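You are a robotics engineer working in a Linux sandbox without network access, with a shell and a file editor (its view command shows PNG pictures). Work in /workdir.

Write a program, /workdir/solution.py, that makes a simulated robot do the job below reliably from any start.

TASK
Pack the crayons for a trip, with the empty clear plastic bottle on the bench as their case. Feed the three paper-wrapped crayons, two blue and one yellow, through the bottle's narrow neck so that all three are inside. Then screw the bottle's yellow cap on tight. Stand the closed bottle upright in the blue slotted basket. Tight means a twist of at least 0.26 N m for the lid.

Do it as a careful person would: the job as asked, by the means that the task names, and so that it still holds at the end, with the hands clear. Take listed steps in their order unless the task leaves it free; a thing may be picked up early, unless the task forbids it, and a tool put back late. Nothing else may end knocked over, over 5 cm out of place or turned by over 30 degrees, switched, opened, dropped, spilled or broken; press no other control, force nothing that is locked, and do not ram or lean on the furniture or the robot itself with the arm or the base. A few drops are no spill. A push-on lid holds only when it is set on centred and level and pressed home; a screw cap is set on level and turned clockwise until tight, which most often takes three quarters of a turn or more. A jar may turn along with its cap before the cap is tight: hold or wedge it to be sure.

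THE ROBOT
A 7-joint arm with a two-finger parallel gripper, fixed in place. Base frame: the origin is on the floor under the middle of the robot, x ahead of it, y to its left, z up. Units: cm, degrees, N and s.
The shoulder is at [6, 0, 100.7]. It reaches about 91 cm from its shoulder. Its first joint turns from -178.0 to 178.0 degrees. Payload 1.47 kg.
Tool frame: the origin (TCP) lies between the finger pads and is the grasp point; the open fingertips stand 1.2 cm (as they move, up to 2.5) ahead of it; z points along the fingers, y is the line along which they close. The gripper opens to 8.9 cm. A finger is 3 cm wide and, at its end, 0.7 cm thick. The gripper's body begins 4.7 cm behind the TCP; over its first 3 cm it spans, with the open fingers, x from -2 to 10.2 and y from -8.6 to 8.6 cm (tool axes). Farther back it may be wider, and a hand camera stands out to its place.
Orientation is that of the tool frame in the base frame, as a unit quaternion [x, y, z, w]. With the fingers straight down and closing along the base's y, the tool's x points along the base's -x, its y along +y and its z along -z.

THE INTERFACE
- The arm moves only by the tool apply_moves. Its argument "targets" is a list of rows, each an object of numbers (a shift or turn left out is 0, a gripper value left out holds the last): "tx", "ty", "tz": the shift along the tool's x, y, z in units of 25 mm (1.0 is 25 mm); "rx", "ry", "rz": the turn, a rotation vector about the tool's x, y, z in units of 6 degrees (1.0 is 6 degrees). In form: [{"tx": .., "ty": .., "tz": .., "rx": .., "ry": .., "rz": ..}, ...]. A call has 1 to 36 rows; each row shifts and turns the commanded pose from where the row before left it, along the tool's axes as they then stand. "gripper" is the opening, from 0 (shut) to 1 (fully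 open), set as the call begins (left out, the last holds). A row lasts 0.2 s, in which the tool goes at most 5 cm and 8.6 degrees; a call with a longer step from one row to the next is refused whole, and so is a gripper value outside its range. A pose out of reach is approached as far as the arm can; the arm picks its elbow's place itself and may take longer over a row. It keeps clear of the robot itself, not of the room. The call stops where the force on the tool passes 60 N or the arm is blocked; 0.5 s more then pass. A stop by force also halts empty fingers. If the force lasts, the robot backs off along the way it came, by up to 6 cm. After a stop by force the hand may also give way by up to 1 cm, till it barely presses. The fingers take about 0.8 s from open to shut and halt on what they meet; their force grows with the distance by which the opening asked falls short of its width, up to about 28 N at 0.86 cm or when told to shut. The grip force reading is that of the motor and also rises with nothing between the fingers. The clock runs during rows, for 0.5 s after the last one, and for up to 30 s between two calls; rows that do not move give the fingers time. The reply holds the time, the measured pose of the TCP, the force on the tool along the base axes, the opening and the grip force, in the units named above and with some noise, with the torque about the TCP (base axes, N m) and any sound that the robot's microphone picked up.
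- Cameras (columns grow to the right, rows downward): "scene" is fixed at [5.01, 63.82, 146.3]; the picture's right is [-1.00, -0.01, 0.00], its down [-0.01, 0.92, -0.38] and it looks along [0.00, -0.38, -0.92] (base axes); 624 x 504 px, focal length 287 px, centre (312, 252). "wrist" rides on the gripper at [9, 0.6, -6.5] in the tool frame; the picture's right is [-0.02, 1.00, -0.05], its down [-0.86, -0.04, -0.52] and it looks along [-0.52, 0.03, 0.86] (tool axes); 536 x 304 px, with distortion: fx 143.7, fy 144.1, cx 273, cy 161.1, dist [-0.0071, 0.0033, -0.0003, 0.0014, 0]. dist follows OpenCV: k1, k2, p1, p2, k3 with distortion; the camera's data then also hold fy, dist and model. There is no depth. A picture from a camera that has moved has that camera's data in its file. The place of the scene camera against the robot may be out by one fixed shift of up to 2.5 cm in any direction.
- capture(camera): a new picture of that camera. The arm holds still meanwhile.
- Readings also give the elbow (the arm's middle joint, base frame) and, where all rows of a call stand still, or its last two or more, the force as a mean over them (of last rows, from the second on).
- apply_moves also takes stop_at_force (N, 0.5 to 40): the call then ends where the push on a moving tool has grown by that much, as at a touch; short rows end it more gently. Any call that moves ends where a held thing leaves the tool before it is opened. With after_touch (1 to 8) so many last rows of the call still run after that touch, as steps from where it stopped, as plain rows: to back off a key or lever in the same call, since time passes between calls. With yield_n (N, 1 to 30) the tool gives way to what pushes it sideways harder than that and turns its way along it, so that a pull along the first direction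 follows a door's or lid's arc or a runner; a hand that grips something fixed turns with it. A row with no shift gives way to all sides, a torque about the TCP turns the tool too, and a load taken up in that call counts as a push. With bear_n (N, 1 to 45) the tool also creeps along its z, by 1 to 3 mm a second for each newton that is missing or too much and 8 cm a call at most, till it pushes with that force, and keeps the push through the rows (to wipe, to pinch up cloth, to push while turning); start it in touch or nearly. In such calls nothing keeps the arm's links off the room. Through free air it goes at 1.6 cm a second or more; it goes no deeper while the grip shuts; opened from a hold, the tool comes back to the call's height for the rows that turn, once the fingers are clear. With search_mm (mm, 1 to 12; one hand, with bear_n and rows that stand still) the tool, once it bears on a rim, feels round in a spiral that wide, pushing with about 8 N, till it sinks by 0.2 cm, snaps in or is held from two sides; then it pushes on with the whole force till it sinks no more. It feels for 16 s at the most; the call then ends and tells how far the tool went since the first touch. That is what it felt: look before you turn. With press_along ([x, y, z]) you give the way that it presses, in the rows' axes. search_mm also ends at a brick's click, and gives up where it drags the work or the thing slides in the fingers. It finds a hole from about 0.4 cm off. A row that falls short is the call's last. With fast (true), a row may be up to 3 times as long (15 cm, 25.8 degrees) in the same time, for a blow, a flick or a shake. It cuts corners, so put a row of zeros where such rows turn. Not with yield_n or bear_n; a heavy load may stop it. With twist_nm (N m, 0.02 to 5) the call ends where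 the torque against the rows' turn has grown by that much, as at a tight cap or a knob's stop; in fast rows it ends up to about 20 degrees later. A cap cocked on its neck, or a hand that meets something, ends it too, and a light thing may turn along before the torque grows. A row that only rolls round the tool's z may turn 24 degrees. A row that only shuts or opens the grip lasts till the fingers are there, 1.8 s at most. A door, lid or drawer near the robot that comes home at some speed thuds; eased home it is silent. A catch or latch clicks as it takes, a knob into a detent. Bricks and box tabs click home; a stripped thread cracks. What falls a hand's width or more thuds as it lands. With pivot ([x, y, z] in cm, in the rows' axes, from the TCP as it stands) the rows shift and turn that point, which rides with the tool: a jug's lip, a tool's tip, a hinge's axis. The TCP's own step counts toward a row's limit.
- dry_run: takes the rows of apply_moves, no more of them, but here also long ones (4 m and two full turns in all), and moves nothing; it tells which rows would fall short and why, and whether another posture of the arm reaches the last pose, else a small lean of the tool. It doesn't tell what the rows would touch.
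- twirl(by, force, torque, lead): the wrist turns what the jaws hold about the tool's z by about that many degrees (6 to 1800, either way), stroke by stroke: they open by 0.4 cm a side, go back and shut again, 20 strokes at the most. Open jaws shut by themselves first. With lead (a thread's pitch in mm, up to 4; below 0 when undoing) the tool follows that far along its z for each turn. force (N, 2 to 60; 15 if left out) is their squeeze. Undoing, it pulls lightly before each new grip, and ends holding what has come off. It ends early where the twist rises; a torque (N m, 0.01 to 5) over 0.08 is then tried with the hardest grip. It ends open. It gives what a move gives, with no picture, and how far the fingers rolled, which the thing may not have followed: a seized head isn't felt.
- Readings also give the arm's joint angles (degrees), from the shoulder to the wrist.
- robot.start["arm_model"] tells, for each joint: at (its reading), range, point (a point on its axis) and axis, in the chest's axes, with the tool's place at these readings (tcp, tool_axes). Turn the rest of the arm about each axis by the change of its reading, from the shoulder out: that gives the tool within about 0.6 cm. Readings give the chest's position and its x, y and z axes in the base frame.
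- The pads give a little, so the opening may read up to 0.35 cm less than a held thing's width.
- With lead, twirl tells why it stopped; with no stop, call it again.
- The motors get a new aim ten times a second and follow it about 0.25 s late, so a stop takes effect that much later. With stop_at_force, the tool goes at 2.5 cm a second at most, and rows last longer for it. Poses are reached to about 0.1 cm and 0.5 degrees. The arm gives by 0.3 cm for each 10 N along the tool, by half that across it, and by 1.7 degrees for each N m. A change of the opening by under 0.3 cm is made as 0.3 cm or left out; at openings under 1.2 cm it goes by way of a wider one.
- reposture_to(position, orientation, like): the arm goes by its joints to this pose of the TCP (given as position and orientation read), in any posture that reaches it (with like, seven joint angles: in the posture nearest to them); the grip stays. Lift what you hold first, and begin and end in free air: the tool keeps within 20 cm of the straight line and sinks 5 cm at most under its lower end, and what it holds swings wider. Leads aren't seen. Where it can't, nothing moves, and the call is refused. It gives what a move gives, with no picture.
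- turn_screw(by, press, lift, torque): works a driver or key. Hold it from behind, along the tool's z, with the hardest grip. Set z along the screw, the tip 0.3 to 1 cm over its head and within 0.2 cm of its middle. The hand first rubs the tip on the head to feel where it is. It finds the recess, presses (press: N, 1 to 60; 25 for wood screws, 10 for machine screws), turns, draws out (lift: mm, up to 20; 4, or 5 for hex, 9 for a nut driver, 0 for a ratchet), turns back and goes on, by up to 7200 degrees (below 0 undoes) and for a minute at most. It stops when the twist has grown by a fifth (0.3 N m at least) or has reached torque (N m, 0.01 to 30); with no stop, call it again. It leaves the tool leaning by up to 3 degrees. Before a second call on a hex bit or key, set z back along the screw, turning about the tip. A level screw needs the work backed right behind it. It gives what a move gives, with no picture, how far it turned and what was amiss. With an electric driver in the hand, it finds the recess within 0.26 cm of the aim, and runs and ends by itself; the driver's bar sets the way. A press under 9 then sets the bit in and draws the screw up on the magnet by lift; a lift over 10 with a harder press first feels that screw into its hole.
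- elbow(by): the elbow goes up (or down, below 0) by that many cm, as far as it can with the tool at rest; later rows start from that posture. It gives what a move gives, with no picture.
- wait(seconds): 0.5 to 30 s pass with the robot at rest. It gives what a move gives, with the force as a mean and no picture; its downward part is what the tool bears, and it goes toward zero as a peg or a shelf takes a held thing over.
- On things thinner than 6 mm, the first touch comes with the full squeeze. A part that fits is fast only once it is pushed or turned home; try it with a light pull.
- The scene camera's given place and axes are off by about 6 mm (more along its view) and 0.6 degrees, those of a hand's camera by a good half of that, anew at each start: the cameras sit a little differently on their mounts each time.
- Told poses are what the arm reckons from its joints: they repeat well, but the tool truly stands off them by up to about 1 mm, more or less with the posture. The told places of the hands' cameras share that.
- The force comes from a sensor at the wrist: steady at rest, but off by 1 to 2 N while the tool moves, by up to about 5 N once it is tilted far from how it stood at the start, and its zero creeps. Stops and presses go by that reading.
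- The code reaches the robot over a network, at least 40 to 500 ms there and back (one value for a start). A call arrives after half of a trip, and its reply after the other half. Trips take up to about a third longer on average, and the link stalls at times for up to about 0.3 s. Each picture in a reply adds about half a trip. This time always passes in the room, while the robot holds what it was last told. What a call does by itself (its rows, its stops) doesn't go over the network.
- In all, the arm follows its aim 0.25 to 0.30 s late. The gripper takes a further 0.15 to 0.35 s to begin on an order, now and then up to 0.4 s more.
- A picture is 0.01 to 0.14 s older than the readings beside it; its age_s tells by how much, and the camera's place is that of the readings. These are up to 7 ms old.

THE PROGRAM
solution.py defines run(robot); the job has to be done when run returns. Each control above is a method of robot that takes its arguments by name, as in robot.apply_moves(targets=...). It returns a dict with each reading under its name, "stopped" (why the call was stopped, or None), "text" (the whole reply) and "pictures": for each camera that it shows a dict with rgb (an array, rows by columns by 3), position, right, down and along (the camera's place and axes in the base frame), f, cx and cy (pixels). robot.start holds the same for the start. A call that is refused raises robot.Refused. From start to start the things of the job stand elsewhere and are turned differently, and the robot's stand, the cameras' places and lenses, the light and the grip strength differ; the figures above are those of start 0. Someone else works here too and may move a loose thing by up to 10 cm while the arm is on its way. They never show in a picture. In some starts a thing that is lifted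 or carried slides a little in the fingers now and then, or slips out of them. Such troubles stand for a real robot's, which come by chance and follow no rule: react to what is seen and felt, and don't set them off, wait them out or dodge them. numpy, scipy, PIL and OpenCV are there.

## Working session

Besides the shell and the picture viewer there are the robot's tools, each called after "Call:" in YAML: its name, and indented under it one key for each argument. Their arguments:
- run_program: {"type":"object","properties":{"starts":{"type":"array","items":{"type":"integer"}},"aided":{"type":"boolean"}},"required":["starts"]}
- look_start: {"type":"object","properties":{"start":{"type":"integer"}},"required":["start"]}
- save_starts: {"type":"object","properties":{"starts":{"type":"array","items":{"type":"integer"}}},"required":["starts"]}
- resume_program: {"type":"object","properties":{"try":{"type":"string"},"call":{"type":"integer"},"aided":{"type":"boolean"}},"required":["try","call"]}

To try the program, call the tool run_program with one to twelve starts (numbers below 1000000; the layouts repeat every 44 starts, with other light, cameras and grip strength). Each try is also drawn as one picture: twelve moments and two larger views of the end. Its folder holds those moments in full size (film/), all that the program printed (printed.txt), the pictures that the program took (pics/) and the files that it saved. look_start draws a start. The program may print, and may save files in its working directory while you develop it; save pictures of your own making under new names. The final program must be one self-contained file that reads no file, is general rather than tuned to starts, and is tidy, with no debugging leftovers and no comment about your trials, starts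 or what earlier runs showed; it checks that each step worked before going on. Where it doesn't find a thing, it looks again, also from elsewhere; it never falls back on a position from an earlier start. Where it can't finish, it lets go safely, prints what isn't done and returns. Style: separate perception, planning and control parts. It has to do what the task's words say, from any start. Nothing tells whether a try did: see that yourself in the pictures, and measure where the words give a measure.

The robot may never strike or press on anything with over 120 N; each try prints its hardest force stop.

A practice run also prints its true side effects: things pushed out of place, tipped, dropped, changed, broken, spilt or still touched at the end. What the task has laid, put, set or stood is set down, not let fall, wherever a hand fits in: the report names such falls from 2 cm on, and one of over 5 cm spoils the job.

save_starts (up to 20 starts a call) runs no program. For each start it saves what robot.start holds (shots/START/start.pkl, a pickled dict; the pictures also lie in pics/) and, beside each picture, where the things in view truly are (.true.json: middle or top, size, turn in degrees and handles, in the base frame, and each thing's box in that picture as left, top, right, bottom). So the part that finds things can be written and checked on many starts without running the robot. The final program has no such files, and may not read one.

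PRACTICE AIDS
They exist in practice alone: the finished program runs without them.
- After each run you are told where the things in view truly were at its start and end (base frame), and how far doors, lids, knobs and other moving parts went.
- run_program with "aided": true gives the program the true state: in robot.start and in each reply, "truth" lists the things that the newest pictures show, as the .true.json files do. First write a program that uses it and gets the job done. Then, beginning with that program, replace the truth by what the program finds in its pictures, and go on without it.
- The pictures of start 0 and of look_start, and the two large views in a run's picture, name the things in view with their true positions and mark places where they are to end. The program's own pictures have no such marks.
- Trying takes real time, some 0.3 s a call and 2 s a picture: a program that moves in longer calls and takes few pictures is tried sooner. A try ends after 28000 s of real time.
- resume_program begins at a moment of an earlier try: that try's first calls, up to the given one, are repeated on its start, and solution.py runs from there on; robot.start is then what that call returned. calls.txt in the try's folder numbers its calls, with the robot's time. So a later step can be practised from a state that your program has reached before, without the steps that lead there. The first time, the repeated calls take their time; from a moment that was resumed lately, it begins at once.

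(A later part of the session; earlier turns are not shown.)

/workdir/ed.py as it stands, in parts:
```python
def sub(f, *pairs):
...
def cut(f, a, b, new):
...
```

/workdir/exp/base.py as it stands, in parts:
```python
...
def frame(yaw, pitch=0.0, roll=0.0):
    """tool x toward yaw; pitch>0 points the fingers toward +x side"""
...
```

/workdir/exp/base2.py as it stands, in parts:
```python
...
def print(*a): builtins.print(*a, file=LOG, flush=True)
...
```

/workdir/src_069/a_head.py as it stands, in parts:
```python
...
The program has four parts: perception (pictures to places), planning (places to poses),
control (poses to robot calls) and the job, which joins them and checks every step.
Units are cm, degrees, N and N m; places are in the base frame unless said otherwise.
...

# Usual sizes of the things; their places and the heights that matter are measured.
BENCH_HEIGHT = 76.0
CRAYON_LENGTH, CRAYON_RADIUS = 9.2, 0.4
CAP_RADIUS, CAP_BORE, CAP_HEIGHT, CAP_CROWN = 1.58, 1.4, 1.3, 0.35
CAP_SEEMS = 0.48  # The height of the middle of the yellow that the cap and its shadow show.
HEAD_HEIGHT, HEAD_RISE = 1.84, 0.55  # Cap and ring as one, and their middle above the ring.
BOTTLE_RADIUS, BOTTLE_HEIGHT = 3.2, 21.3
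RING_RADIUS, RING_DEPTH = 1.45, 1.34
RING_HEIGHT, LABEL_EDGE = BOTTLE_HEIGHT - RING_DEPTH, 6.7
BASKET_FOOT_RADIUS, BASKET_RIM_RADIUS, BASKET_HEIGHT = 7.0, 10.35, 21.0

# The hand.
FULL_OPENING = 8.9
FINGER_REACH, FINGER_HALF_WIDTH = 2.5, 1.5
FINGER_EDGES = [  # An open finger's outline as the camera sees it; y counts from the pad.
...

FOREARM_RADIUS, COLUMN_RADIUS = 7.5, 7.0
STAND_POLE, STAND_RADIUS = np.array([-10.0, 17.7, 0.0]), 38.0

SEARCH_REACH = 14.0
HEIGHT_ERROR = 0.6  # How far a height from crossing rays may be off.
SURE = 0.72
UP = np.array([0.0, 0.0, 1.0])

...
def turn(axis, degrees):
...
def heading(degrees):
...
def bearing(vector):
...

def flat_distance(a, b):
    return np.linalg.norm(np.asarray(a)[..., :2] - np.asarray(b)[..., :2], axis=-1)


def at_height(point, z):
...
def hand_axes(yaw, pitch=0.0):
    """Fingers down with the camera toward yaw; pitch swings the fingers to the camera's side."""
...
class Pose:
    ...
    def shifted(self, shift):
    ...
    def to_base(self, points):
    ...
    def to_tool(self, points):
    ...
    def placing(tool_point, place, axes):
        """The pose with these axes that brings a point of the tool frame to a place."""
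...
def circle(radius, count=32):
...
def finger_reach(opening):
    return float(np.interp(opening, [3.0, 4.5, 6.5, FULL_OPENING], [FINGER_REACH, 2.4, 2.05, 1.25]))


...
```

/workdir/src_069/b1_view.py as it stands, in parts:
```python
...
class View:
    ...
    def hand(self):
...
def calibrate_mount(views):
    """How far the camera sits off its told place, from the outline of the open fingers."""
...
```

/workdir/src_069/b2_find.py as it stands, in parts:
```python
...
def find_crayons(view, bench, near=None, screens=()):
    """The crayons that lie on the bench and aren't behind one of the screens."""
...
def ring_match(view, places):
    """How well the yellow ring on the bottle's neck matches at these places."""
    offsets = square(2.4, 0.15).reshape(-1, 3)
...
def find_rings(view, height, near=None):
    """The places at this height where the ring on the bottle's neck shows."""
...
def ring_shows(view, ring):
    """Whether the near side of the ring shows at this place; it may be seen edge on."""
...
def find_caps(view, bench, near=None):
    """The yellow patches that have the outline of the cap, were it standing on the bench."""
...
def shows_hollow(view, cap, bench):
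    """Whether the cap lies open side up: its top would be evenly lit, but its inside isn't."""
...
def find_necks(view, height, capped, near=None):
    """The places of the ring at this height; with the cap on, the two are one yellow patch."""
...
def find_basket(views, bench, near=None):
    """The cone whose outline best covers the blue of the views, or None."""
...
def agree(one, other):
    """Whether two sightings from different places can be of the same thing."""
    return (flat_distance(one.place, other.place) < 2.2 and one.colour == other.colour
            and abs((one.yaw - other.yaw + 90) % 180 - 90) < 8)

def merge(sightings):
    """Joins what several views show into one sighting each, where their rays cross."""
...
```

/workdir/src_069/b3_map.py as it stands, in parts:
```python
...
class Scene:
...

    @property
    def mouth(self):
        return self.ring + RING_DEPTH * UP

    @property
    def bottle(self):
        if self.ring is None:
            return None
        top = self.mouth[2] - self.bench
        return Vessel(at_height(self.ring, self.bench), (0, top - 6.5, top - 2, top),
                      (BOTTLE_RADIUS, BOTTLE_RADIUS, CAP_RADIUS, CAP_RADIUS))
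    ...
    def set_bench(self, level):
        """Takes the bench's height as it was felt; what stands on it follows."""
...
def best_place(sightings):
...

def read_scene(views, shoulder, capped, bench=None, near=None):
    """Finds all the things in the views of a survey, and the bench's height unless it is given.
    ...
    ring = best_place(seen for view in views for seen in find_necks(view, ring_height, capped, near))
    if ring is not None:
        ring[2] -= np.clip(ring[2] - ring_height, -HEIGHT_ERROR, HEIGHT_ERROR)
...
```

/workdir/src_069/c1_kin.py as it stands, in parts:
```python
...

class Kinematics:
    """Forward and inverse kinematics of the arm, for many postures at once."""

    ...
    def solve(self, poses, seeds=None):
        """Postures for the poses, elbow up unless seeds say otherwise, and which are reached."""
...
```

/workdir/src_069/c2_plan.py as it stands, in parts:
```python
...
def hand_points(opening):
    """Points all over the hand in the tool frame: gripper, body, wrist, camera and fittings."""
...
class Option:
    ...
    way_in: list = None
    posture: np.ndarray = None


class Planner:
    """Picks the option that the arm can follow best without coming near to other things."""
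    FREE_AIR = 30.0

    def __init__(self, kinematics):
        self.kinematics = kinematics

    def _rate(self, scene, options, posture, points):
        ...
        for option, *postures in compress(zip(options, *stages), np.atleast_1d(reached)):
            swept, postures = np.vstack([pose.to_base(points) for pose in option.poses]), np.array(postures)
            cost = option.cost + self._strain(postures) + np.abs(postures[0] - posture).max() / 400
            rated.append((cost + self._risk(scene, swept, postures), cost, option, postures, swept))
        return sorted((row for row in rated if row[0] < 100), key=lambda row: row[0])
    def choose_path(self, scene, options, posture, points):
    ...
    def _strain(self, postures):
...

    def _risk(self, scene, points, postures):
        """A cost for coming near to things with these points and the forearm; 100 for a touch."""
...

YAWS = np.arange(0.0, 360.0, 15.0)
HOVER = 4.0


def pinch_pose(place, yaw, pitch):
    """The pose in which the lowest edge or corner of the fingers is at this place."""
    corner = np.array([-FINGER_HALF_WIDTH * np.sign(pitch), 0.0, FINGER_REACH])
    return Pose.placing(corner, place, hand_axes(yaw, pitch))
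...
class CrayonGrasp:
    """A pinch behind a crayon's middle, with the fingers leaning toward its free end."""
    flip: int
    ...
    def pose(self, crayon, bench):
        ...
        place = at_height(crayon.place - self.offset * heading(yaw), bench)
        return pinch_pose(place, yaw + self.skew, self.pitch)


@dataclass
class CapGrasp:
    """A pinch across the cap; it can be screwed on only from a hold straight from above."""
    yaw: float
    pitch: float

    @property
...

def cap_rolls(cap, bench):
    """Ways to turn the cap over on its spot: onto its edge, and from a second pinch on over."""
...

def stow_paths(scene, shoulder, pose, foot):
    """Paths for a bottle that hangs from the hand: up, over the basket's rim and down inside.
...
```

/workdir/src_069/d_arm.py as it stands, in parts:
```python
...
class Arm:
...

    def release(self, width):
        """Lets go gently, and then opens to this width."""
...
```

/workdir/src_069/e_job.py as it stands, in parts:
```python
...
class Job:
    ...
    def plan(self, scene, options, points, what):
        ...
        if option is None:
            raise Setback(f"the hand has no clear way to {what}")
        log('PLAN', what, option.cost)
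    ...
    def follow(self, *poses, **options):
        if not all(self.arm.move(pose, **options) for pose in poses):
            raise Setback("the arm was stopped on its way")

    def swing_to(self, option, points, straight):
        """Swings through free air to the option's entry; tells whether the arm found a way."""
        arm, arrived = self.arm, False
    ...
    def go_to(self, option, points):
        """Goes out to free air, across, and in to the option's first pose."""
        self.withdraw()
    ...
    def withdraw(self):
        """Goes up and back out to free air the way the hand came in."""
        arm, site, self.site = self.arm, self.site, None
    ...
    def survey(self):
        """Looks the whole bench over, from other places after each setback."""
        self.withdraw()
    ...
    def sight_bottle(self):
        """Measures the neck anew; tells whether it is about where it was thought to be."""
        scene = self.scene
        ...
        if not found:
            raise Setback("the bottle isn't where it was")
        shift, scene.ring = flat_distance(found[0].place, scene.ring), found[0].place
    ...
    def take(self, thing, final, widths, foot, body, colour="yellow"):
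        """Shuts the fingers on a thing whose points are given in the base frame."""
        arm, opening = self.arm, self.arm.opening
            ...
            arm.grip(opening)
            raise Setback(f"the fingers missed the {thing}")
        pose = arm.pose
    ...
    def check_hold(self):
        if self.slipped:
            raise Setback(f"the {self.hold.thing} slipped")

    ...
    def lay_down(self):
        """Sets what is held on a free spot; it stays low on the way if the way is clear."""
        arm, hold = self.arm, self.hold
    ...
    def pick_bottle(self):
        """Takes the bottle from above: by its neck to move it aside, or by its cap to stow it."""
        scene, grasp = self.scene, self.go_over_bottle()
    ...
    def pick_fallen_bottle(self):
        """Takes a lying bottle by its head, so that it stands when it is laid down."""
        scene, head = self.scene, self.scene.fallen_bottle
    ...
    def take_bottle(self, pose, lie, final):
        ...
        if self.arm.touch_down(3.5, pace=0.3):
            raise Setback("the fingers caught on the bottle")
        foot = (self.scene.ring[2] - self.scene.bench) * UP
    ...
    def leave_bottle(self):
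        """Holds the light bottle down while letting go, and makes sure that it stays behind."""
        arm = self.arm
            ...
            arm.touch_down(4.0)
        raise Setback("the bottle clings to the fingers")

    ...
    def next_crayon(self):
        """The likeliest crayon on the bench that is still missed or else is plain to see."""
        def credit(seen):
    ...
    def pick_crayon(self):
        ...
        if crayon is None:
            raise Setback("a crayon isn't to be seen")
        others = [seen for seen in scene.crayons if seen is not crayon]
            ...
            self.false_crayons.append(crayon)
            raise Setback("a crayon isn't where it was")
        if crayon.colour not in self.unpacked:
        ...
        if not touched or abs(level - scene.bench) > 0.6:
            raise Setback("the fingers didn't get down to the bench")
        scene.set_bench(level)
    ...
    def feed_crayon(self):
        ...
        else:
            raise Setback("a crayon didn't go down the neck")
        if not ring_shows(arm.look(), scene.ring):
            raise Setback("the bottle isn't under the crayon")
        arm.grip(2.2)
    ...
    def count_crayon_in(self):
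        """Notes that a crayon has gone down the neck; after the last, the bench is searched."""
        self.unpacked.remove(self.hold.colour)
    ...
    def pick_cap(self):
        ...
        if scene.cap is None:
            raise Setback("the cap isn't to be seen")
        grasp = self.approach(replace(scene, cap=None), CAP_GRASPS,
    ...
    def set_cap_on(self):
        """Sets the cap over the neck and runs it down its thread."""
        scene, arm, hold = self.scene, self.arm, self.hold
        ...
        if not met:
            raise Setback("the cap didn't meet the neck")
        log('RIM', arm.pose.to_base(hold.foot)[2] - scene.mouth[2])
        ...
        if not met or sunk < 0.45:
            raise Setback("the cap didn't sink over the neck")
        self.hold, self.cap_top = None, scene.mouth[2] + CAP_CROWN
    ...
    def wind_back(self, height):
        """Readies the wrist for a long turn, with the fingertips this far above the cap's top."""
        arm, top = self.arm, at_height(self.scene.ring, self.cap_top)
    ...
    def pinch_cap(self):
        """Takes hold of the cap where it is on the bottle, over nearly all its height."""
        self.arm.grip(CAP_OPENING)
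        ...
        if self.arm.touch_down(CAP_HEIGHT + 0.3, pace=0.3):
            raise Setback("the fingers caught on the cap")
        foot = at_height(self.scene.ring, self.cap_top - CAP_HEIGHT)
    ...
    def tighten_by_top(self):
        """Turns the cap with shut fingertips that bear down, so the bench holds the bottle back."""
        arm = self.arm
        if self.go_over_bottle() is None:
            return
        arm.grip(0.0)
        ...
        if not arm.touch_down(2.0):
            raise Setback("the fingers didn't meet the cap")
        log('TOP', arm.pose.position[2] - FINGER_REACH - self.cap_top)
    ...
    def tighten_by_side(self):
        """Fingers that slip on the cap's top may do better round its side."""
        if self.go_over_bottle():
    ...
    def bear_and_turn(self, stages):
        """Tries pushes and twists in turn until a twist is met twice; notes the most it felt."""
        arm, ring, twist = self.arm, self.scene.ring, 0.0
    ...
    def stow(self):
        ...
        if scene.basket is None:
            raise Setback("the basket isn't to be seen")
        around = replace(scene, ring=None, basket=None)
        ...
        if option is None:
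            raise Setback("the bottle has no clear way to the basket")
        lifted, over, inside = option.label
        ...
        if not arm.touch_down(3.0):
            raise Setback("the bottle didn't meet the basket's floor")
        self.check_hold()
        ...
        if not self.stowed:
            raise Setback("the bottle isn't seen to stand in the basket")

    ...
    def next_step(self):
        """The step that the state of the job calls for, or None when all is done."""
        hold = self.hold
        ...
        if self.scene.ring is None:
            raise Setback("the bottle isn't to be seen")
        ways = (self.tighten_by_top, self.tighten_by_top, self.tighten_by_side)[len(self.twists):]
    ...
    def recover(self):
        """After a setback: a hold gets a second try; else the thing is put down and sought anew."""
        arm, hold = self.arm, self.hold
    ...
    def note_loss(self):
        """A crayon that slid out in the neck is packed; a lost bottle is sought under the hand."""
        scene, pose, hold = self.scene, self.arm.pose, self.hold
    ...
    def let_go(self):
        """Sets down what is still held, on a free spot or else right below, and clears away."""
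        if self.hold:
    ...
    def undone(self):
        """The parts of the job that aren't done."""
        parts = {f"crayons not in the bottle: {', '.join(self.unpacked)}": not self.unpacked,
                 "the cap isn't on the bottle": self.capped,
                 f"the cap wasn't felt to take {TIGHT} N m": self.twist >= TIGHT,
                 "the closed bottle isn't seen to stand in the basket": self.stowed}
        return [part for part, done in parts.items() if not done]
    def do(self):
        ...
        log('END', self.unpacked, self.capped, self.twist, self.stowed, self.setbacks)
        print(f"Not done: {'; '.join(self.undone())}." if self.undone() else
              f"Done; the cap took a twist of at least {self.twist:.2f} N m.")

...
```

View /workdir/tmp/m.png

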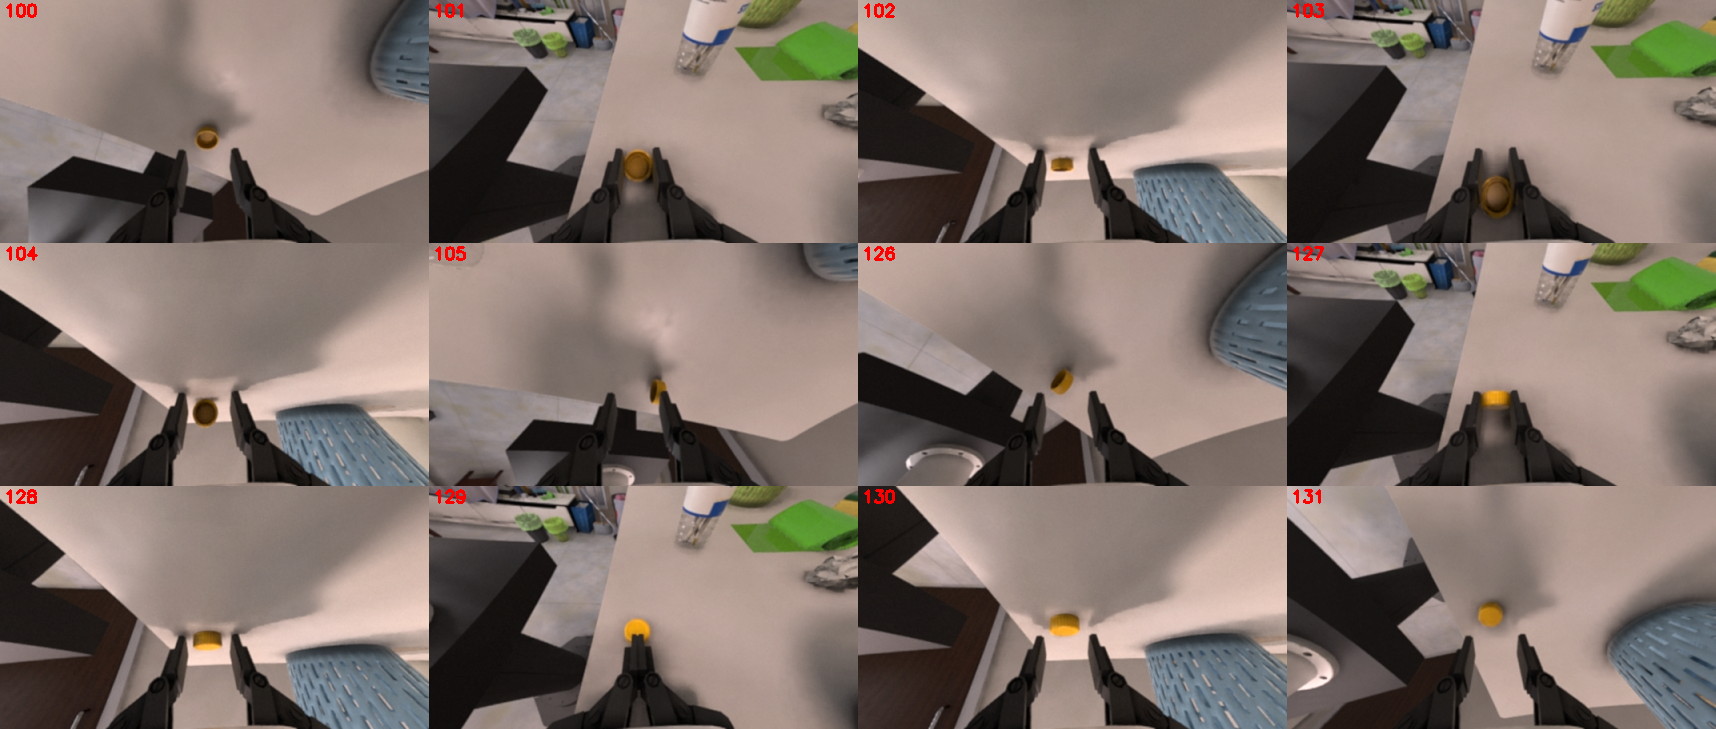

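```bash
cd /workdir && rm src/e_job.py && cat > src/e1_skills.py <<'E'
@dataclass
class Hold:
    """A thing in the fingers; unless the hold is final, the thing has to be laid down again.

    Its points and the foot that it rests on are in the tool frame; axes are the hand's at rest.
    """
    thing: str
    final: bool
    width: float
    axes: np.ndarray
    foot: np.ndarray
    body: np.ndarray
    colour: str = "yellow"
    failures: int = 0

    @property
    def points(self):
        return np.vstack([hand_points(self.width + 1.0), self.body])


class Handler:
    """Looks the bench over, gets about above it, takes things up and lays them down."""

    def __init__(self, robot):
        self.arm = Arm(robot)
        self.kinematics = Kinematics(robot.start)
        self.shoulder = self.kinematics.shoulder
        self.planner = Planner(self.kinematics)
        self.scene = self.site = self.hold = None
        self.felt_bench = self.last_ring = self.cap_top = None
        self.awkward_places = []
        self.bottle_moves = self.setbacks = 0
        self.must_look = True

    @property
    def capped(self):
        return self.cap_top is not None

    @property
    def slipped(self):
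        return bool(self.hold) and abs(self.arm.opening - self.hold.width) > 0.3

    def check_hold(self):
        if self.slipped:
            raise Setback(f"the {self.hold.thing} slipped")

    # ---- Getting about and looking ----

    def choose(self, scene, options, points):
        return self.planner.choose(scene, options, self.arm.posture, points)

    def follow(self, *poses, **options):
        if not all(self.arm.move(pose, **options) for pose in poses):
            raise Setback("the arm was stopped on its way")

    def swing_to(self, option, points):
        """Swings through free air to the option's entry; tells whether the arm found a way."""
        arm = self.arm
        for straight in (bool(self.hold), False):
            for stop in self.planner.waypoints(self.scene, arm.posture, option, points, straight):
                arrived = arm.swing(*stop)
                if arm.stopped:
                    raise Setback("the arm was stopped on its way")
            if arrived:
                return True
        return False

    def go_to(self, option, points):
        """Goes out to free air, across, and in to the option's first pose."""
        self.withdraw()
        self.check_hold()
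        if not self.swing_to(option, points):
            self.follow(option.way_in[0], stop_at_force=10.0)
        self.site = option
        self.follow(option.way_in[1], option.poses[0], pace=1.5, stop_at_force=10.0)

    def carry_to(self, scene, options, what):
        """Brings what is held to the best of the options, and gives that option."""
        option = self.choose(scene, options, self.hold.points)
        if option is None:
            raise Setback(f"the hand has no clear way to {what}")
        self.go_to(option, self.hold.points)
        return option

    def withdraw(self):
        """Goes up and back out to free air the way the hand came in."""
        arm, site, self.site = self.arm, self.site, None
        if site is None:
            return
        above = at_height(arm.aim.position, site.poses[0].position[2])
        entry, bend = site.way_in
        for place, pace in ((above, 1.0), (bend.position, 1.5), (entry.position, 3.0)):
            shift = place - arm.aim.position
            if shift[2] > -0.5 and np.linalg.norm(shift) > 0.5:
                goal = arm.aim.shifted(shift)
                if not arm.move(goal, pace) and arm.dropped:
                    arm.move(goal, pace)

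    def survey(self):
        """Looks the whole bench over, from other places after each setback."""
        self.withdraw()
        self.arm.grip(FULL_OPENING)
        poses, views = survey_poses(self.shoulder, (0.0, 6.0, -6.0)[self.setbacks % 3]), []
        for pose, posture, reached in zip(poses, *self.kinematics.solve(poses)):
            if reached and self.arm.swing(pose, posture):
                views.append(self.arm.look())
        if len(views) < len(poses) / 2:
            self.arm.move(poses[0], stop_at_force=10.0)
            raise Setback("the arm didn't get round to look")
        if self.scene is None:
            self.arm.mount[:] = calibrate_mount(views)
        elif self.scene.bottle:
            self.last_ring = self.scene.ring
        bench = self.felt_bench or find_bench(views)
        if bench is None:
            raise Setback("neither the bottle nor its cap is to be seen")
        self.scene = read_scene(views, bench, self.shoulder, self.capped, self.last_ring)
        self.must_look = False
        if self.capped and self.scene.bottle:
            self.scene.ring[2] = self.cap_top - CAP_CROWN - RING_DEPTH

    def sight_bottle(self):
        """Measures the neck anew; tells whether it is about where it was thought to be."""
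        scene, expected = self.scene, self.scene.ring
        found = find_necks(self.arm.look(), expected[2], self.capped, expected)
        if not found:
            raise Setback("the bottle isn't where it was")
        scene.ring = found[0].place
        return flat_distance(scene.ring, expected) < 1.5

    # ---- Taking things up and laying them down ----

    def approach(self, scene, grasps, target, opening, what):
        """Brings the hand over the target and gives the best grasp for it.

        If the bottle is in the way, it takes that up instead and gives None.
        """
        options = [Option.from_above(grasp.pose(*target), grasp.cost, grasp) for grasp in grasps]
        points = hand_points(opening)
        option = self.choose(scene, options, points)
        cost = option.cost if option else BLOCKED
        if cost > 14 and scene.bottle and self.bottle_moves < MOST_BOTTLE_MOVES:
            freed = self.choose(replace(scene, ring=None), options, points)
            if freed and freed.cost < cost - 7:
                self.pick_bottle()
                return None
        if option is None:
            raise Setback(f"the hand has no clear way to {what}")
        self.withdraw()
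        self.arm.grip(opening)
        self.go_to(option, points)
        return option.label

    def take(self, thing, final, foot, body, colour="yellow"):
        """Shuts the fingers on a thing whose points are given in the base frame."""
        arm, opening = self.arm, self.arm.opening
        arm.grip(0.0)
        if not arm.grips(thing):
            arm.grip(opening)
            raise Setback(f"the fingers missed the {thing}")
        pose = arm.pose
        self.hold = Hold(thing, final, arm.opening, pose.axes, pose.to_tool(foot) * [1, 0, 1],
                         pose.to_tool(body), colour)
        if not final:
            self.awkward_places.append(foot)

    def lower_to_bench(self):
        lowest = self.arm.pose.to_base(self.hold.points)[:, 2].min()
        self.arm.touch_down(lowest - self.scene.bench + 0.3, pace=0.25)

    def carry_to_free_spot(self):
        """Brings what is held over a free spot; it stays low on the way if the way is clear."""
        arm, hold = self.arm, self.hold
        scene = replace(self.scene, ring=None) if hold.thing == "bottle" else self.scene
        spots = free_spots(scene, self.shoulder, arm.pose.position, self.awkward_places)
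        options, low = resting_options(spots, hold.foot, hold.axes), None
        if arm.aim.to_base(hold.foot)[2] < scene.bench + 9:
            low = self.choose(scene, low_carries(options, arm.aim), hold.points)
        if low and (low.cost < RISKY or hold.thing == "bottle"):
            self.follow(low.poses[-2], pace=0.6)
            if not self.slipped:
                self.site = low
                self.follow(low.poses[0], pace=1.0, turn_pace=5.0)
        else:
            self.carry_to(scene, options, "a free spot")

    def lay_down(self):
        """Sets what is held on a free spot and sees how it has come to rest."""
        scene, arm, hold = self.scene, self.arm, self.hold
        self.carry_to_free_spot()
        self.lower_to_bench()
        place = arm.pose.to_base(hold.foot)
        if hold.thing == "bottle":
            scene.ring = at_height(place, scene.ring[2])
            self.leave_bottle()
            arm.grip(BOTTLE_OPENING)
            if not self.must_look:
                self.sight_bottle()
            return
        arm.release(CAP_OPENING)
        self.hold = None
        arm.rise(HOVER)
        if hold.thing == "cap":
            scene.cap = best_place(find_caps(arm.look(), scene.bench, place))
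        else:
            found = [seen for seen in find_crayons(arm.look(), scene.bench, place)
                     if flat_distance(seen.place, place) < 7 and seen.colour == hold.colour]
            scene.crayons += [replace(seen, score=1.0) for seen in found[:1]]

    def let_go(self):
        """Sets down what is still held, on a free spot or else right below, and clears away."""
        if self.hold:
            with suppress(Setback):
                self.lay_down()
        if self.hold:
            self.lower_to_bench()
            self.arm.release(CAP_OPENING)
            self.arm.rise(10.0)
        self.withdraw()

    # ---- The bottle ----

    def go_over_bottle(self):
        """Brings the open hand over the bottle; gives the grasp, or None if it has been moved."""
        scene = self.scene
        around = replace(scene, ring=None, basket=None if scene.bottle_leans else scene.basket)
        grasp = self.approach(around, neck_grasps(scene, self.shoulder, self.capped),
                              (scene.ring, scene.mouth[2]), BOTTLE_OPENING, "the bottle")
        return grasp if self.sight_bottle() else None

    def pick_bottle(self):
        """Takes the bottle from above: by its neck to move it aside, or by its cap to stow it."""
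        scene, grasp = self.scene, self.go_over_bottle()
        if grasp:
            neck = scene.neck
            self.take_bottle(grasp.pose(neck.position, scene.ring[2] - 1.0), neck, self.capped)
            self.bottle_moves += 1

    def pick_fallen_bottle(self):
        """Takes a lying bottle by its head, so that it stands when it is laid down."""
        scene, head = self.scene, self.scene.fallen_bottle
        grasp = self.approach(scene, HEAD_GRASPS, (head,), BOTTLE_OPENING, "the bottle")
        scene.ring, self.must_look = at_height(head.place, scene.bench + RING_HEIGHT), True
        neck = Pose(head.place + self.capped * HEAD_RISE * heading(head.yaw),
                    hand_axes(head.yaw, 90.0))
        self.take_bottle(grasp.pose(head), neck, False)
        self.hold.axes = hand_axes(head.yaw) @ neck.axes.T @ self.hold.axes

    def take_bottle(self, pose, neck, final):
        """Sinks to the pose and grips the bottle; neck is at its ring, with z toward its foot."""
        self.arm.settle(pose.shifted(3.5 * UP))
        if self.arm.touch_down(3.5, pace=0.3):
            raise Setback("the fingers caught on the bottle")
        foot = (self.scene.ring[2] - self.scene.bench) * UP
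        body = np.vstack([foot + circle(BOTTLE_RADIUS, 10) - z * UP for z in (0, 4, 8, 12, 16)])
        self.take("bottle", final, neck.to_base(foot), neck.to_base(body))

    def leave_bottle(self):
        """Holds the light bottle down while letting go, and makes sure that it stays behind."""
        arm = self.arm
        for _ in range(3):
            arm.rise(-0.15)
            arm.release(CAP_OPENING - 0.3)
            arm.rise(3.4, 0.2)
            arm.grip(0.0)
            if arm.opening < 1.0:
                self.hold = None
                return
            arm.touch_down(4.0)
        raise Setback("the bottle clings to the fingers")


E
cat > src/e2_job.py <<'E'
# ======================================================================================
# The job
# ======================================================================================

CRAYON_COLOURS = ["blue", "blue", "yellow"]
TIGHT, AMPLE_TWIST = 0.26, 0.32
# Stages of tightening: the push, the twist that is sought, and the stroke in degrees.
FINGERTIP_STAGES = [(57.0, 0.46, 70.0), (57.0, 0.38, 25.0), (57.0, 0.32, 20.0), (57.0, 0.28, 20.0)]
GRIPPED_STAGES = [(push, 0.38, 25.0) for push in (24.0, 32.0, 40.0, 48.0, 56.0)]
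MOST_STEPS, MOST_SETBACKS = 100, 14


class Job(Handler):
    """The steps of the task; which one comes next follows from what has been seen and felt."""

    def __init__(self, robot):
        super().__init__(robot)
        self.unpacked = list(CRAYON_COLOURS)
        self.doubtful_crayons, self.twists = [], []

    @property
    def twist(self):
        return max(self.twists, default=0.0)

    @property
    def stowed(self):
        return (self.capped and not self.hold and self.scene.bottle_in_basket
                and not self.scene.bottle_leans)

    # ---- The crayons ----

    def next_crayon(self):
        """The likeliest crayon on the bench that is still missed or else is plain to see."""
        def credit(seen):
            return seen.score - 0.12 * sum(agree(seen, other) for other in self.doubtful_crayons)

        wanted = [seen for seen in self.scene.crayons
                  if seen.colour in self.unpacked or credit(seen) > SURE]
        return max(wanted, key=credit, default=None)

    def pick_crayon(self):
        """Looks at a crayon from close by, feels for the bench beside it and pinches it."""
        scene, arm, crayon = self.scene, self.arm, self.next_crayon()
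        if crayon is None:
            raise Setback("a crayon isn't to be seen")
        others = [seen for seen in scene.crayons if seen is not crayon]
        grasp = self.approach(replace(scene, crayons=others), CRAYON_GRASPS, (crayon, scene.bench),
                              CRAYON_OPENING + 0.6, "a crayon")
        if grasp is None:
            return
        scene.crayons = others
        self.doubtful_crayons.append(crayon)
        found = [seen for seen in find_crayons(arm.look(), scene.bench, crayon.place)
                 if agree(seen, crayon)]
        if not found:
            raise Setback("a crayon isn't where it was")
        crayon = replace(found[0], yaw=crayon.yaw + line_angle(found[0].yaw - crayon.yaw))
        arm.move(grasp.pose(crayon, scene.bench + 0.9), 1.0, gripper=CRAYON_OPENING / FULL_OPENING)
        self.feel_bench()
        ends = grasp.ends(crayon, scene.bench)
        self.take("crayon", grasp.final, at_height(ends.mean(0), scene.bench), ends, crayon.colour)
        self.doubtful_crayons.pop()
        if crayon.colour not in self.unpacked:
            self.unpacked.append(crayon.colour)

    def feel_bench(self):
        touched = self.arm.touch_down(2.0)
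        level = self.arm.pose.to_base(hand_points(CRAYON_OPENING))[:, 2].min()
        if not touched or level > self.scene.bench + HEIGHT_ERROR:
            raise Setback("the fingers didn't get down to the bench")
        self.felt_bench = level
        self.scene.set_bench(level)

    def feed_crayon(self):
        """Turns the crayon upright over the neck, sinks it in as far as it can and lets go."""
        scene, arm, ends = self.scene, self.arm, self.hold.body
        options = [Option(feeding_poses(ends, scene.mouth, yaw), label=yaw) for yaw in YAWS]
        yaw = self.carry_to(replace(scene, ring=None), options, "the bottle").label
        if not self.sight_bottle():
            return
        above, aligned, inside = feeding_poses(ends, scene.mouth, yaw)
        for aside in (0.0, 0.6, -0.6):
            self.follow(aligned, aligned.shifted(aside * heading(yaw)), pace=1.0, turn_pace=5.0)
            self.check_hold()
            if not arm.touch_down(aligned.position[2] - inside.position[2], pace=0.3):
                break
        else:
            raise Setback("a crayon didn't go down the neck")
        if not ring_shows(arm.look(), scene.ring):
            raise Setback("the bottle isn't under the crayon")
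        arm.grip(2.2)
        self.count_crayon_in()
        self.follow(aligned, above, pace=1.0, turn_pace=5.0)

    def count_crayon_in(self):
        """Notes that a crayon has gone down the neck; after the last, the bench is searched."""
        self.unpacked.remove(self.hold.colour)
        self.hold = None
        self.must_look = not self.unpacked

    # ---- The cap ----

    def pick_cap(self):
        """Looks at the cap from close by and pinches it; one that lies upturned is turned over."""
        scene, arm = self.scene, self.arm
        if scene.cap is None:
            raise Setback("the cap isn't to be seen")
        grasp = self.approach(replace(scene, cap=None), CAP_GRASPS, (scene.cap, scene.bench),
                              CAP_OPENING, "the cap")
        if grasp is None:
            return
        view, expected = arm.look(), scene.cap
        scene.cap = cap = best_place(find_caps(view, scene.bench, expected))
        if cap is None or flat_distance(cap, expected) > 1.5:
            return
        upturned = shows_hollow(view, cap, scene.bench)
        if upturned and self.turn_cap_over():
            return
        arm.settle(grasp.pose(cap, scene.bench + 1.6))
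        arm.touch_down(1.6, pace=0.3)
        foot = at_height(cap, scene.bench)
        self.take("cap", grasp.final and not upturned, foot, [foot])
        scene.cap = None

    def turn_cap_over(self):
        """Turns the cap over where it lies; tells whether there is room to try that."""
        scene, points = self.scene, hand_points(CAP_OPENING)
        option = self.choose(replace(scene, cap=None), cap_rolls(scene.cap, scene.bench), points)
        if option is None or option.cost > RISKY:
            return False
        self.go_to(option, points)
        if self.tip_cap(*option.label[:2]):
            self.tip_cap(*option.label[2:])
        return True

    def tip_cap(self, pinch, rest):
        """Takes the cap in one pose and leaves it in the other; tells whether it came along."""
        def come_down(pose):
            arm.move(pose.shifted(2.0 * UP), pace=1.0, turn_pace=4.0)
            arm.settle(pose.shifted(1.6 * UP))
            arm.touch_down(1.8, pace=0.3)

        arm = self.arm
        come_down(pinch)
        arm.grip(0.0)
        if arm.grips("cap") and arm.rise(2.0, 0.3):
            come_down(rest)
        came_along = arm.grips("cap")
        arm.release(CAP_OPENING)
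        arm.rise(2.0, 0.3)
        return came_along

    def set_cap_on(self):
        """Sets the cap over the neck and runs it down its thread."""
        scene, arm, hold = self.scene, self.arm, self.hold
        yaw = bearing(scene.ring - self.shoulder) + WOUND_BACK

        def pose(ahead, height, lean=0.0):
            edge = scene.mouth + (CAP_BORE + ahead) * heading(yaw) + height * UP
            return Pose.placing(hold.foot + [CAP_BORE, 0, 0], edge, hand_axes(yaw, -lean))

        self.carry_to(replace(scene, ring=None), [Option([pose(0, 5.5), pose(0, 0)])], "the neck")
        if not self.sight_bottle():
            return
        arm.settle(pose(0.6, 0.8))
        self.check_hold()
        arm.tare()
        met = arm.touch_down(2.2, force=1.5, pace=0.12)
        self.check_hold()
        if not met:
            raise Setback("the cap didn't meet the neck")
        hold.foot[2] = arm.pose.to_tool(scene.mouth)[2]
        # The fit is too close to aim for: the cap's lowered edge hooks the neck and centres it.
        self.follow(pose(0.6, 0.3), pose(0.7, 0.3, 18), pose(0.7, -0.3, 18), pose(-0.4, -0.3, 18),
                    pose(-0.4, -0.3), pose(0, -0.3), pace=0.15, turn_pace=2.0)
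        met = arm.touch_down(1.8, pace=0.12)
        self.check_hold()
        if not met or scene.mouth[2] - arm.pose.to_base(hold.foot)[2] < SEATED:
            raise Setback("the cap didn't sink over the neck")
        self.hold, self.cap_top = None, scene.mouth[2] + CAP_CROWN
        for push in (7.0, 8.0, 9.0):
            arm.press(scene.ring, push)
            arm.spin(100.0, 12.0, twist_nm=TIGHT)
        arm.press(scene.ring, 2.0)
        self.leave_bottle()

    def wind_back(self, height):
        """Readies the wrist for a long turn, with the fingertips this far above the cap's top."""
        arm, top = self.arm, at_height(self.scene.ring, self.cap_top)
        arm.spin(-(arm.posture[6] + WOUND_BACK), 22.0)
        arm.settle(pinch_pose(top + height * UP, bearing(top - self.shoulder) + WOUND_BACK, 0.0))
        arm.tare()

    def pinch_cap(self):
        """Takes hold of the cap where it is on the bottle, over nearly all its height."""
        self.arm.grip(CAP_OPENING)
        self.wind_back(0.5)
        if self.arm.touch_down(CAP_HEIGHT + 0.3, pace=0.3):
            raise Setback("the fingers caught on the cap")
        foot = at_height(self.scene.ring, self.cap_top - CAP_HEIGHT)
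        self.take("cap", True, foot, [foot])

    def tighten_by_top(self):
        """Turns the cap with shut fingertips that bear down, so the bench holds the bottle back.

        A cap that is felt to sit too high for that is taken off, to be set on anew.
        """
        arm = self.arm
        if not self.go_over_bottle():
            return
        arm.grip(0.0)
        self.wind_back(1.4)
        if not arm.touch_down(2.0):
            raise Setback("the fingers didn't meet the cap")
        self.cap_top = arm.pose.position[2] - FINGER_REACH
        on_thread = self.cap_top - self.scene.mouth[2] < CAP_HEIGHT - SEATED
        if on_thread:
            self.bear_and_turn(FINGERTIP_STAGES)
        arm.rise(1.0, 0.3)
        if not on_thread:
            self.pinch_cap()
            self.cap_top = None

    def tighten_by_side(self):
        """Fingers that slip on the cap's top may do better round its side."""
        if self.go_over_bottle():
            self.pinch_cap()
            self.hold = None
            self.bear_and_turn(GRIPPED_STAGES)
            self.leave_bottle()

    def bear_and_turn(self, stages):
        """Tries pushes and twists in turn until a twist is met twice; notes the most it felt."""
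        arm, ring, twist = self.arm, self.scene.ring, 0.0
        lowest, opening = arm.pose.position[2] - 0.45, arm.opening
        for push, goal, stroke in stages:
            met = 0
            for _ in range(2):
                if arm.press(ring, push, lowest) and abs(arm.opening - opening) < 0.3:
                    arm.spin(stroke, 3.5, twist_nm=goal - np.clip(arm.rest()[1], -0.05, 0.05))
                    twist = max(twist, goal if arm.twisted else arm.load[1])
                    met += arm.twisted
            if met == 2 or arm.pose.position[2] < lowest or abs(arm.opening - opening) > 0.3:
                break
        arm.press(ring, 2.0)
        self.twists.append(twist)

    # ---- The basket ----

    def sight_basket(self, *held):
        """Measures the basket anew; tells whether it is about where it was thought to be."""
        scene, expected = self.scene, self.scene.basket.foot
        scene.basket = find_basket([self.arm.look(*held)], scene.bench, expected)
        return scene.basket is not None and flat_distance(scene.basket.foot, expected) < 1.2

    def stow(self):
        """Lifts the closed bottle over the basket's rim and stands it on the basket's floor."""
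        scene, arm, hold = self.scene, self.arm, self.hold
        if scene.basket is None:
            raise Setback("the basket isn't to be seen")
        paths = stow_paths(scene, self.shoulder, arm.aim, hold.foot)
        around = replace(scene, ring=None, basket=None)
        option = self.planner.choose_path(around, paths, arm.posture, hold.points)
        if option is None:
            raise Setback("the bottle has no clear way to the basket")
        lifted, over, inside = option.label
        if self.site:
            self.follow(arm.aim.shifted(2.0 * UP), pace=0.6)
        self.follow(lifted, pace=2.0)
        self.site = None
        self.follow(over, pace=2.0)
        if not self.sight_basket(hold.body):
            return
        self.site = Option([inside.shifted(1.5 * UP)], way_in=[over, inside.shifted(1.5 * UP)])
        self.follow(inside, pace=1.5, stop_at_force=6.0)
        if not arm.touch_down(3.0):
            raise Setback("the bottle didn't meet the basket's floor")
        self.check_hold()
        scene.ring = arm.pose.to_base(hold.foot) + (scene.ring[2] - scene.bench) * UP
        self.leave_bottle()
        self.withdraw()
        arm.grip(FULL_OPENING)
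        self.sight_bottle()
        self.sight_basket()
        if not self.stowed:
            raise Setback("the bottle isn't seen to stand in the basket")

    # ---- The whole ----

    def next_step(self):
        """The step that the state of the job calls for, or None when all is done."""
        scene, hold = self.scene, self.hold
        if hold:
            uses = {"crayon": self.feed_crayon, "cap": self.set_cap_on, "bottle": self.stow}
            return uses[hold.thing] if hold.final else self.lay_down
        if self.must_look:
            return self.survey
        if scene.fallen_bottle:
            return self.pick_fallen_bottle
        if scene.ring is None:
            raise Setback("the bottle isn't to be seen")
        if not self.capped:
            if self.unpacked or self.next_crayon():
                return self.pick_crayon
            handy = FIRM_REACH[0] < flat_distance(scene.ring, self.shoulder) < FIRM_REACH[1]
            stays = handy or self.bottle_moves > MOST_BOTTLE_MOVES
            return self.pick_cap if stays else self.pick_bottle
        ways = (self.tighten_by_top, self.tighten_by_top, self.tighten_by_side)[len(self.twists):]
        if self.twist < AMPLE_TWIST and ways:
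            return ways[0]
        if scene.basket is None:
            raise Setback("the basket isn't to be seen")
        return None if self.stowed else self.pick_bottle

    def recover(self):
        """After a setback: a hold gets a second try; else the thing is put down and sought anew."""
        arm, hold = self.arm, self.hold
        self.setbacks += 1
        if self.site:
            self.planner.failed_poses.append(self.site.poses[-1])
        if hold and arm.opening > 0.4:
            hold.failures += 1
            hold.final &= hold.failures < 2 and not self.slipped
            hold.width = arm.opening
        elif hold:
            self.note_loss()
            arm.rise(HOVER, 0.3)
        self.must_look = not (self.hold and hold.final)

    def note_loss(self):
        """A crayon that slid out in the neck is packed; a lost bottle is sought under the hand."""
        scene, pose, hold = self.scene, self.arm.pose, self.hold
        if hold.thing == "crayon" and flat_distance(pose.to_base(hold.body[1]), scene.ring) < 2:
            self.count_crayon_in()
        elif hold.thing == "bottle":
            scene.ring = at_height(pose.position, scene.ring[2])
        self.hold = None

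    def undone(self):
        """The parts of the job that aren't done."""
        parts = {f"crayons not in the bottle: {', '.join(self.unpacked)}": not self.unpacked,
                 "the cap isn't on the bottle": self.capped,
                 f"the cap wasn't felt to take {TIGHT} N m": self.twist >= TIGHT,
                 "the closed bottle isn't seen to stand in the basket": self.stowed}
        return [part for part, done in parts.items() if not done]

    def do(self):
        for _ in range(MOST_STEPS):
            try:
                step = self.next_step()
                if step is None:
                    break
                step()
            except Setback as setback:
                self.recover()
                giving_up = self.setbacks > MOST_SETBACKS
                print(f"{'Giving up' if giving_up else 'Trying again'}: {setback}.")
                if giving_up:
                    break
        self.let_go()
        print(f"Not done: {'; '.join(self.undone())}." if self.undone() else
              f"Done; the cap took a twist of at least {self.twist:.2f} N m.")


def run(robot):
    Job(robot).do()
E
python3 - <<'E'
from ed import *
sub('src/a_head.py',
'''(poses to robot calls) and the job, which joins them and checks every step.''','''(poses to robot calls) and the job, which orders the steps and checks each of them.''',
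'''# Usual sizes of the things; their places and the heights that matter are measured.
BENCH_HEIGHT = 76.0
''','''# Usual sizes of the things; their places and the heights that matter are measured.
USUAL_BENCH = 76.0
''',
'''BOTTLE_RADIUS, BOTTLE_HEIGHT''','''SEATED = 0.45  # How far a cap has sunk over the neck once it sits on the thread.
BOTTLE_RADIUS, BOTTLE_HEIGHT''',
'''RING_RADIUS, RING_DEPTH = 1.45, 1.34
''','''RING_RADIUS, RING_DEPTH = 1.45, 1.34  # The yellow ring below the bottle's mouth.
''',
'''BASKET_HEIGHT = 7.0, 10.35, 21.0
''','''BASKET_HEIGHT = 7.0, 10.35, 21.0
GRIP_WIDTHS = {"crayon": (0.5, 1.2), "cap": (2.8, 3.6), "bottle": (2.2, 3.6)}
''',
'''FULL_OPENING = 8.9
''','''FULL_OPENING, CRAYON_OPENING, CAP_OPENING, BOTTLE_OPENING = 8.9, 3.0, 4.6, 5.6
''',
'''FOREARM_RADIUS, COLUMN_RADIUS = 7.5, 7.0
''','''# The arm and its stand.
FOREARM_RADIUS, COLUMN_RADIUS = 7.5, 7.0
''',
'''0.0]), 38.0

SEARCH_REACH = 14.0
''','''0.0]), 38.0
FIRM_REACH = (34.0, 53.0)  # At these distances from its shoulder the arm can bear down firmly.
WOUND_BACK = 150.0  # The roll of the wrist from which a long clockwise turn begins.

SEARCH_REACH = 14.0  # How far around its last known place a thing is sought.
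''',
'SURE = 0.72\n','SURE = 0.72  # The score above which a sighting is trusted.\n',
'''def flat_distance(a, b):''','''def line_angle(degrees):
    """The same turn of a line that has no front or back, between -90 and 90."""
    return (degrees + 90) % 180 - 90


def flat_distance(a, b):''',
'''    return float(np.interp(opening, [3.0, 4.5, 6.5, FULL_OPENING], [FINGER_REACH, 2.4, 2.05, 1.25]))''',
'''    return np.interp(opening, [3.0, 4.5, 6.5, FULL_OPENING], [FINGER_REACH, 2.4, 2.05, 1.25])''')
sub('src/b2_find.py','abs((one.yaw - other.yaw + 90) % 180 - 90) < 8','abs(line_angle(one.yaw - other.yaw)) < 8')
sub('src/b3_map.py',
'''    @property
    def bottle(self):''','''    @property
    def neck(self):
        """The pose of the ring, with z toward the bottle's foot."""
        if not self.bottle_leans:
            return Pose(self.ring, hand_axes(0.0))
        inward = bearing(self.basket.foot - self.ring)
        return Pose(self.ring + 0.7 * heading(inward), hand_axes(inward, 22.0))

    @property
    def bottle(self):''')
cut('src/b3_map.py','def read_scene','    if ring is not None:','''def find_bench(views):
    """The bench's height, from where the rays to the cap or else to the ring cross, or None."""
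    caps = (seen for view in views for seen in find_caps(view, USUAL_BENCH))
    rings = (seen for view in views for seen in find_rings(view, USUAL_BENCH + RING_HEIGHT))
    return next((seen.place[2] - height
                 for sightings, height in ((caps, CAP_SEEMS), (rings, RING_HEIGHT))
                 for seen in merge(sightings) if seen.score > SURE), None)


def read_scene(views, bench, shoulder, capped, near=None):
    """Finds all the things in the views of a survey; the bottle near this place, if given."""
    ring_height = bench + RING_HEIGHT
    ring = best_place(seen for view in views
                      for seen in find_necks(view, ring_height, capped, near))
''')
sub('src/c2_plan.py',
'''    posture: np.ndarray = None

''','''    posture: np.ndarray = None

    @staticmethod
    def from_above(pose, cost, label=None):
        return Option([pose.shifted(HOVER * UP), pose], cost, label)

''',
'''        self.kinematics = kinematics
''','''        self.kinematics, self.failed_poses = kinematics, []
''',
'''YAWS = np.arange(0.0, 360.0, 15.0)
HOVER = 4.0


''','',
'''        return pinch_pose(place, yaw + self.skew, self.pitch)
''','''        return pinch_pose(place, yaw + self.skew, self.pitch)

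    def ends(self, crayon, bench):
        """Where the crayon's tail and free end are once the fingers have turned it their way."""
        yaw = crayon.yaw + 180 * self.flip
        pinch = at_height(crayon.place - self.offset * heading(yaw), bench + CRAYON_RADIUS)
        along = self.offset + CRAYON_LENGTH * np.array([-0.5, 0.5])
        return pinch + np.outer(along, heading(yaw + self.skew))
''',
'''def cap_rolls(cap, bench):''','''def neck_grasps(scene, shoulder, capped):
    """Pinches from above on a bottle that stands, or that leans in the basket."""
    if scene.bottle_leans:
        inward = bearing(scene.basket.foot - scene.ring)
        return [CapGrasp(inward + yaw, pitch) for yaw, pitch in product((0, 180), (0, -12, 12))]
    angles = [(0, 0)] if capped else [(0, 0), *product((-30, 0, 30), (12, 25))]
    return [CapGrasp(bearing(scene.ring - shoulder) + yaw, pitch) for yaw, pitch in angles]


def feeding_poses(ends, mouth, yaw):
    """For a held crayon: a pose to see the neck from, one upright over it, and one down in it."""
    tail, lead = ends * [1, 0, 1]
    way = (lead - tail) / np.linalg.norm(lead - tail)
    upright = np.degrees(np.arcsin(way[2])) - 90
    depth = (lead - [FINGER_HALF_WIDTH, 0, FINGER_REACH]) @ way - 0.8
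    return [Pose.placing(lead, mouth + height * UP, hand_axes(yaw, pitch))
            for height, pitch in ((5.0, -18.0), (1.5, upright), (-depth, upright))]


def cap_rolls(cap, bench):''',
'''def stow_paths(''','''def resting_options(spots, foot, axes):
    """Ways to set a held thing's foot on one of the spots, with the hand turned any way round."""
    return [Option.from_above(Pose.placing(foot, spot + 0.1 * UP, turn("z", yaw) @ axes), cost)
            for (spot, cost), yaw in product(spots, YAWS[::2])]


def low_carries(options, pose):
    """The same options by level paths from this pose; each lists its path from end to start."""
    carries = []
    for option, lift in product(options, (0.8, 3.0, 8.0)):
        rest = option.poses[-1]
        start = Pose(at_height(pose.position, rest.position[2] + lift), pose.axes)
        if rest.axes[:, 1] @ pose.axes[:, 1] > -0.1:
            path = poses_between(rest.shifted(lift * UP), start, 8)
            carries.append(Option([*path, rest], option.cost + lift / 4))
    return carries


def stow_paths(''',
'''    def _risk(self''','''    def _doubt(self, pose):
        """A cost for a pose that is much like those at which steps have failed."""
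        return 2 * sum(np.linalg.norm(pose.position - failed.position) < 2
                       and np.abs(pose.axes - failed.axes).max() < 0.2
                       for failed in self.failed_poses)

    def _risk(self''',
'''            swept, postures = np.vstack([pose.to_base(points) for pose in option.poses]), np.array(postures)
            cost = option.cost + self._strain(postures) + np.abs(postures[0] - posture).max() / 400
''','''            postures = np.array(postures)
            swept = np.vstack([pose.to_base(points) for pose in option.poses])
            cost = (option.cost + self._strain(postures) + self._doubt(option.poses[-1])
                    + np.abs(postures[0] - posture).max() / 400)
''')
sub('src/c1_kin.py','''
class Kinematics:''','''
YAWS = np.arange(0.0, 360.0, 15.0)
HOVER = 4.0  # The height above a thing from which the hand looks at it.
RISKY, BLOCKED = 20.0, 100.0  # Costs of options.


class Kinematics:''')
sub('src/d_arm.py','''    def release(self, width):''','''    def grips(self, thing):
        """Whether the shut fingers stand as far apart as this thing is wide."""
        least, most = GRIP_WIDTHS[thing]
        return least < self.opening < most

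    def release(self, width):''')
E
python3 build.py; awk 'length>100 {print FILENAME":"FNR": "$0}' src/*.py
```

```text
src/b2_find.py:67:         self.looks = [np.array([cv2.GaussianBlur(look, (0, 0), 2.0)[every].ravel() for look in looks])
src/b2_find.py:121:         return np.where((beside > 0) & (above > 0), np.hypot(beside, above), np.maximum(beside, above))
src/b2_find.py:138:                   for score, yaw, place in sorted(guesses, key=lambda guess: -guess[0])[:8] if score > 0.3]
src/b2_find.py:184:     places = ring + np.array(list(product((-0.3, 0.0, 0.3), (-0.3, 0.0, 0.3), (-0.15, 0.0, 0.15, 0.3))))
src/b2_find.py:217:     labels, _ = ndimage.label(yellowness > np.clip(0.6 * ndimage.maximum_filter(yellowness, 9), 0.35, 0.55))
src/b2_find.py:225:         share = cv2.resize(share * ndimage.binary_dilation(core, iterations=3), None, fx=Patch.ZOOM, fy=Patch.ZOOM)
src/b2_find.py:243:     return best_first((patch.match(drum(CAP_HEIGHT), bench + CAP_SEEMS) for patch in yellow_patches(view)), 0.7, near)
src/b2_find.py:258:     return [replace(seen, place=at_height(seen.place, height)) for seen in best_first(found, 0.7, near)]
src/b2_find.py:262:     """The yellow head of a lying bottle and the yaw from there to its label's blue edge, or None."""
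src/b3_map.py:14:         filled = (looks > 1) & (bare < 0.2 * looks) & (flat_distance(points, shoulder) > STAND_RADIUS)
src/b3_map.py:42:     grid = at_height(np.mean([view.camera.position for view in views], 0), bench) + square(55.0, 1.0)
src/b3_map.py:47:     room = ndimage.distance_transform_edt((slope < 0.028) & (np.abs(colour) < [0.45, 0.2, 0.15]).all(-1))
src/c2_plan.py:70:         for least, cost, option, postures, swept in self._rate(scene, options, posture, points)[:40]:
src/c2_plan.py:77:                     scene, np.vstack(passed), np.vstack([postures, np.linspace(entry, postures[0], 4)]))
src/c2_plan.py:91:         ways = [[pose.shifted(step + rise * (UP + slant)), pose.shifted(step)] for slant, step in bends]
src/c2_plan.py:116:         risk = 100 * (min(points[:, 2].min() + 0.1, forearm[:, 2].min() - FOREARM_RADIUS) < scene.bench)
src/c2_plan.py:147:         poses = [pose.shifted(max(scene.bench + self.FREE_AIR - pose.to_base(points)[:, 2].min(), 0) * UP)
src/c2_plan.py:152:         return [*compress(zip(poses, postures), reached & needed), (option.way_in[0], option.posture)]
src/c2_plan.py:157:     arcs = ((46.0, 124.0, 25.0, np.linspace(102, -23, 6)), (36.0, 108.0, 20.0, np.linspace(-15, 100, 6)),
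src/c2_plan.py:180:         """Whether the crayon can go into the bottle from this hold, or has to be laid down again."""
src/c2_plan.py:217:         return pinch_pose(at_height(cap - back * heading(self.yaw), bench + 0.2), self.yaw, self.pitch)
src/c2_plan.py:238: CAP_GRASPS = [CapGrasp(*angles) for angles in product(YAWS, (0.0, -6.0, 6.0, -12.0, 12.0, 25.0, 38.0, 50.0))]
src/c2_plan.py:278:     costs = (np.interp(bare, [2, 4, 6, 10], [10, 3, 1, 0]) + np.interp(np.min(room, 0), [3, 8, 14], [30, 4, 0])
src/c2_plan.py:320:         corners = [standing(pose.to_base(foot), height, min(lean, 14.0)), standing(goal, height, lean),
src/d_arm.py:129:         """Bears down with this force, aiming off for the arm's sag to stay upright over the place."""
src/d_arm.py:139:             aim = Pose(upright.position + sag, Rotation.from_rotvec(bend).as_matrix() @ upright.axes)
```

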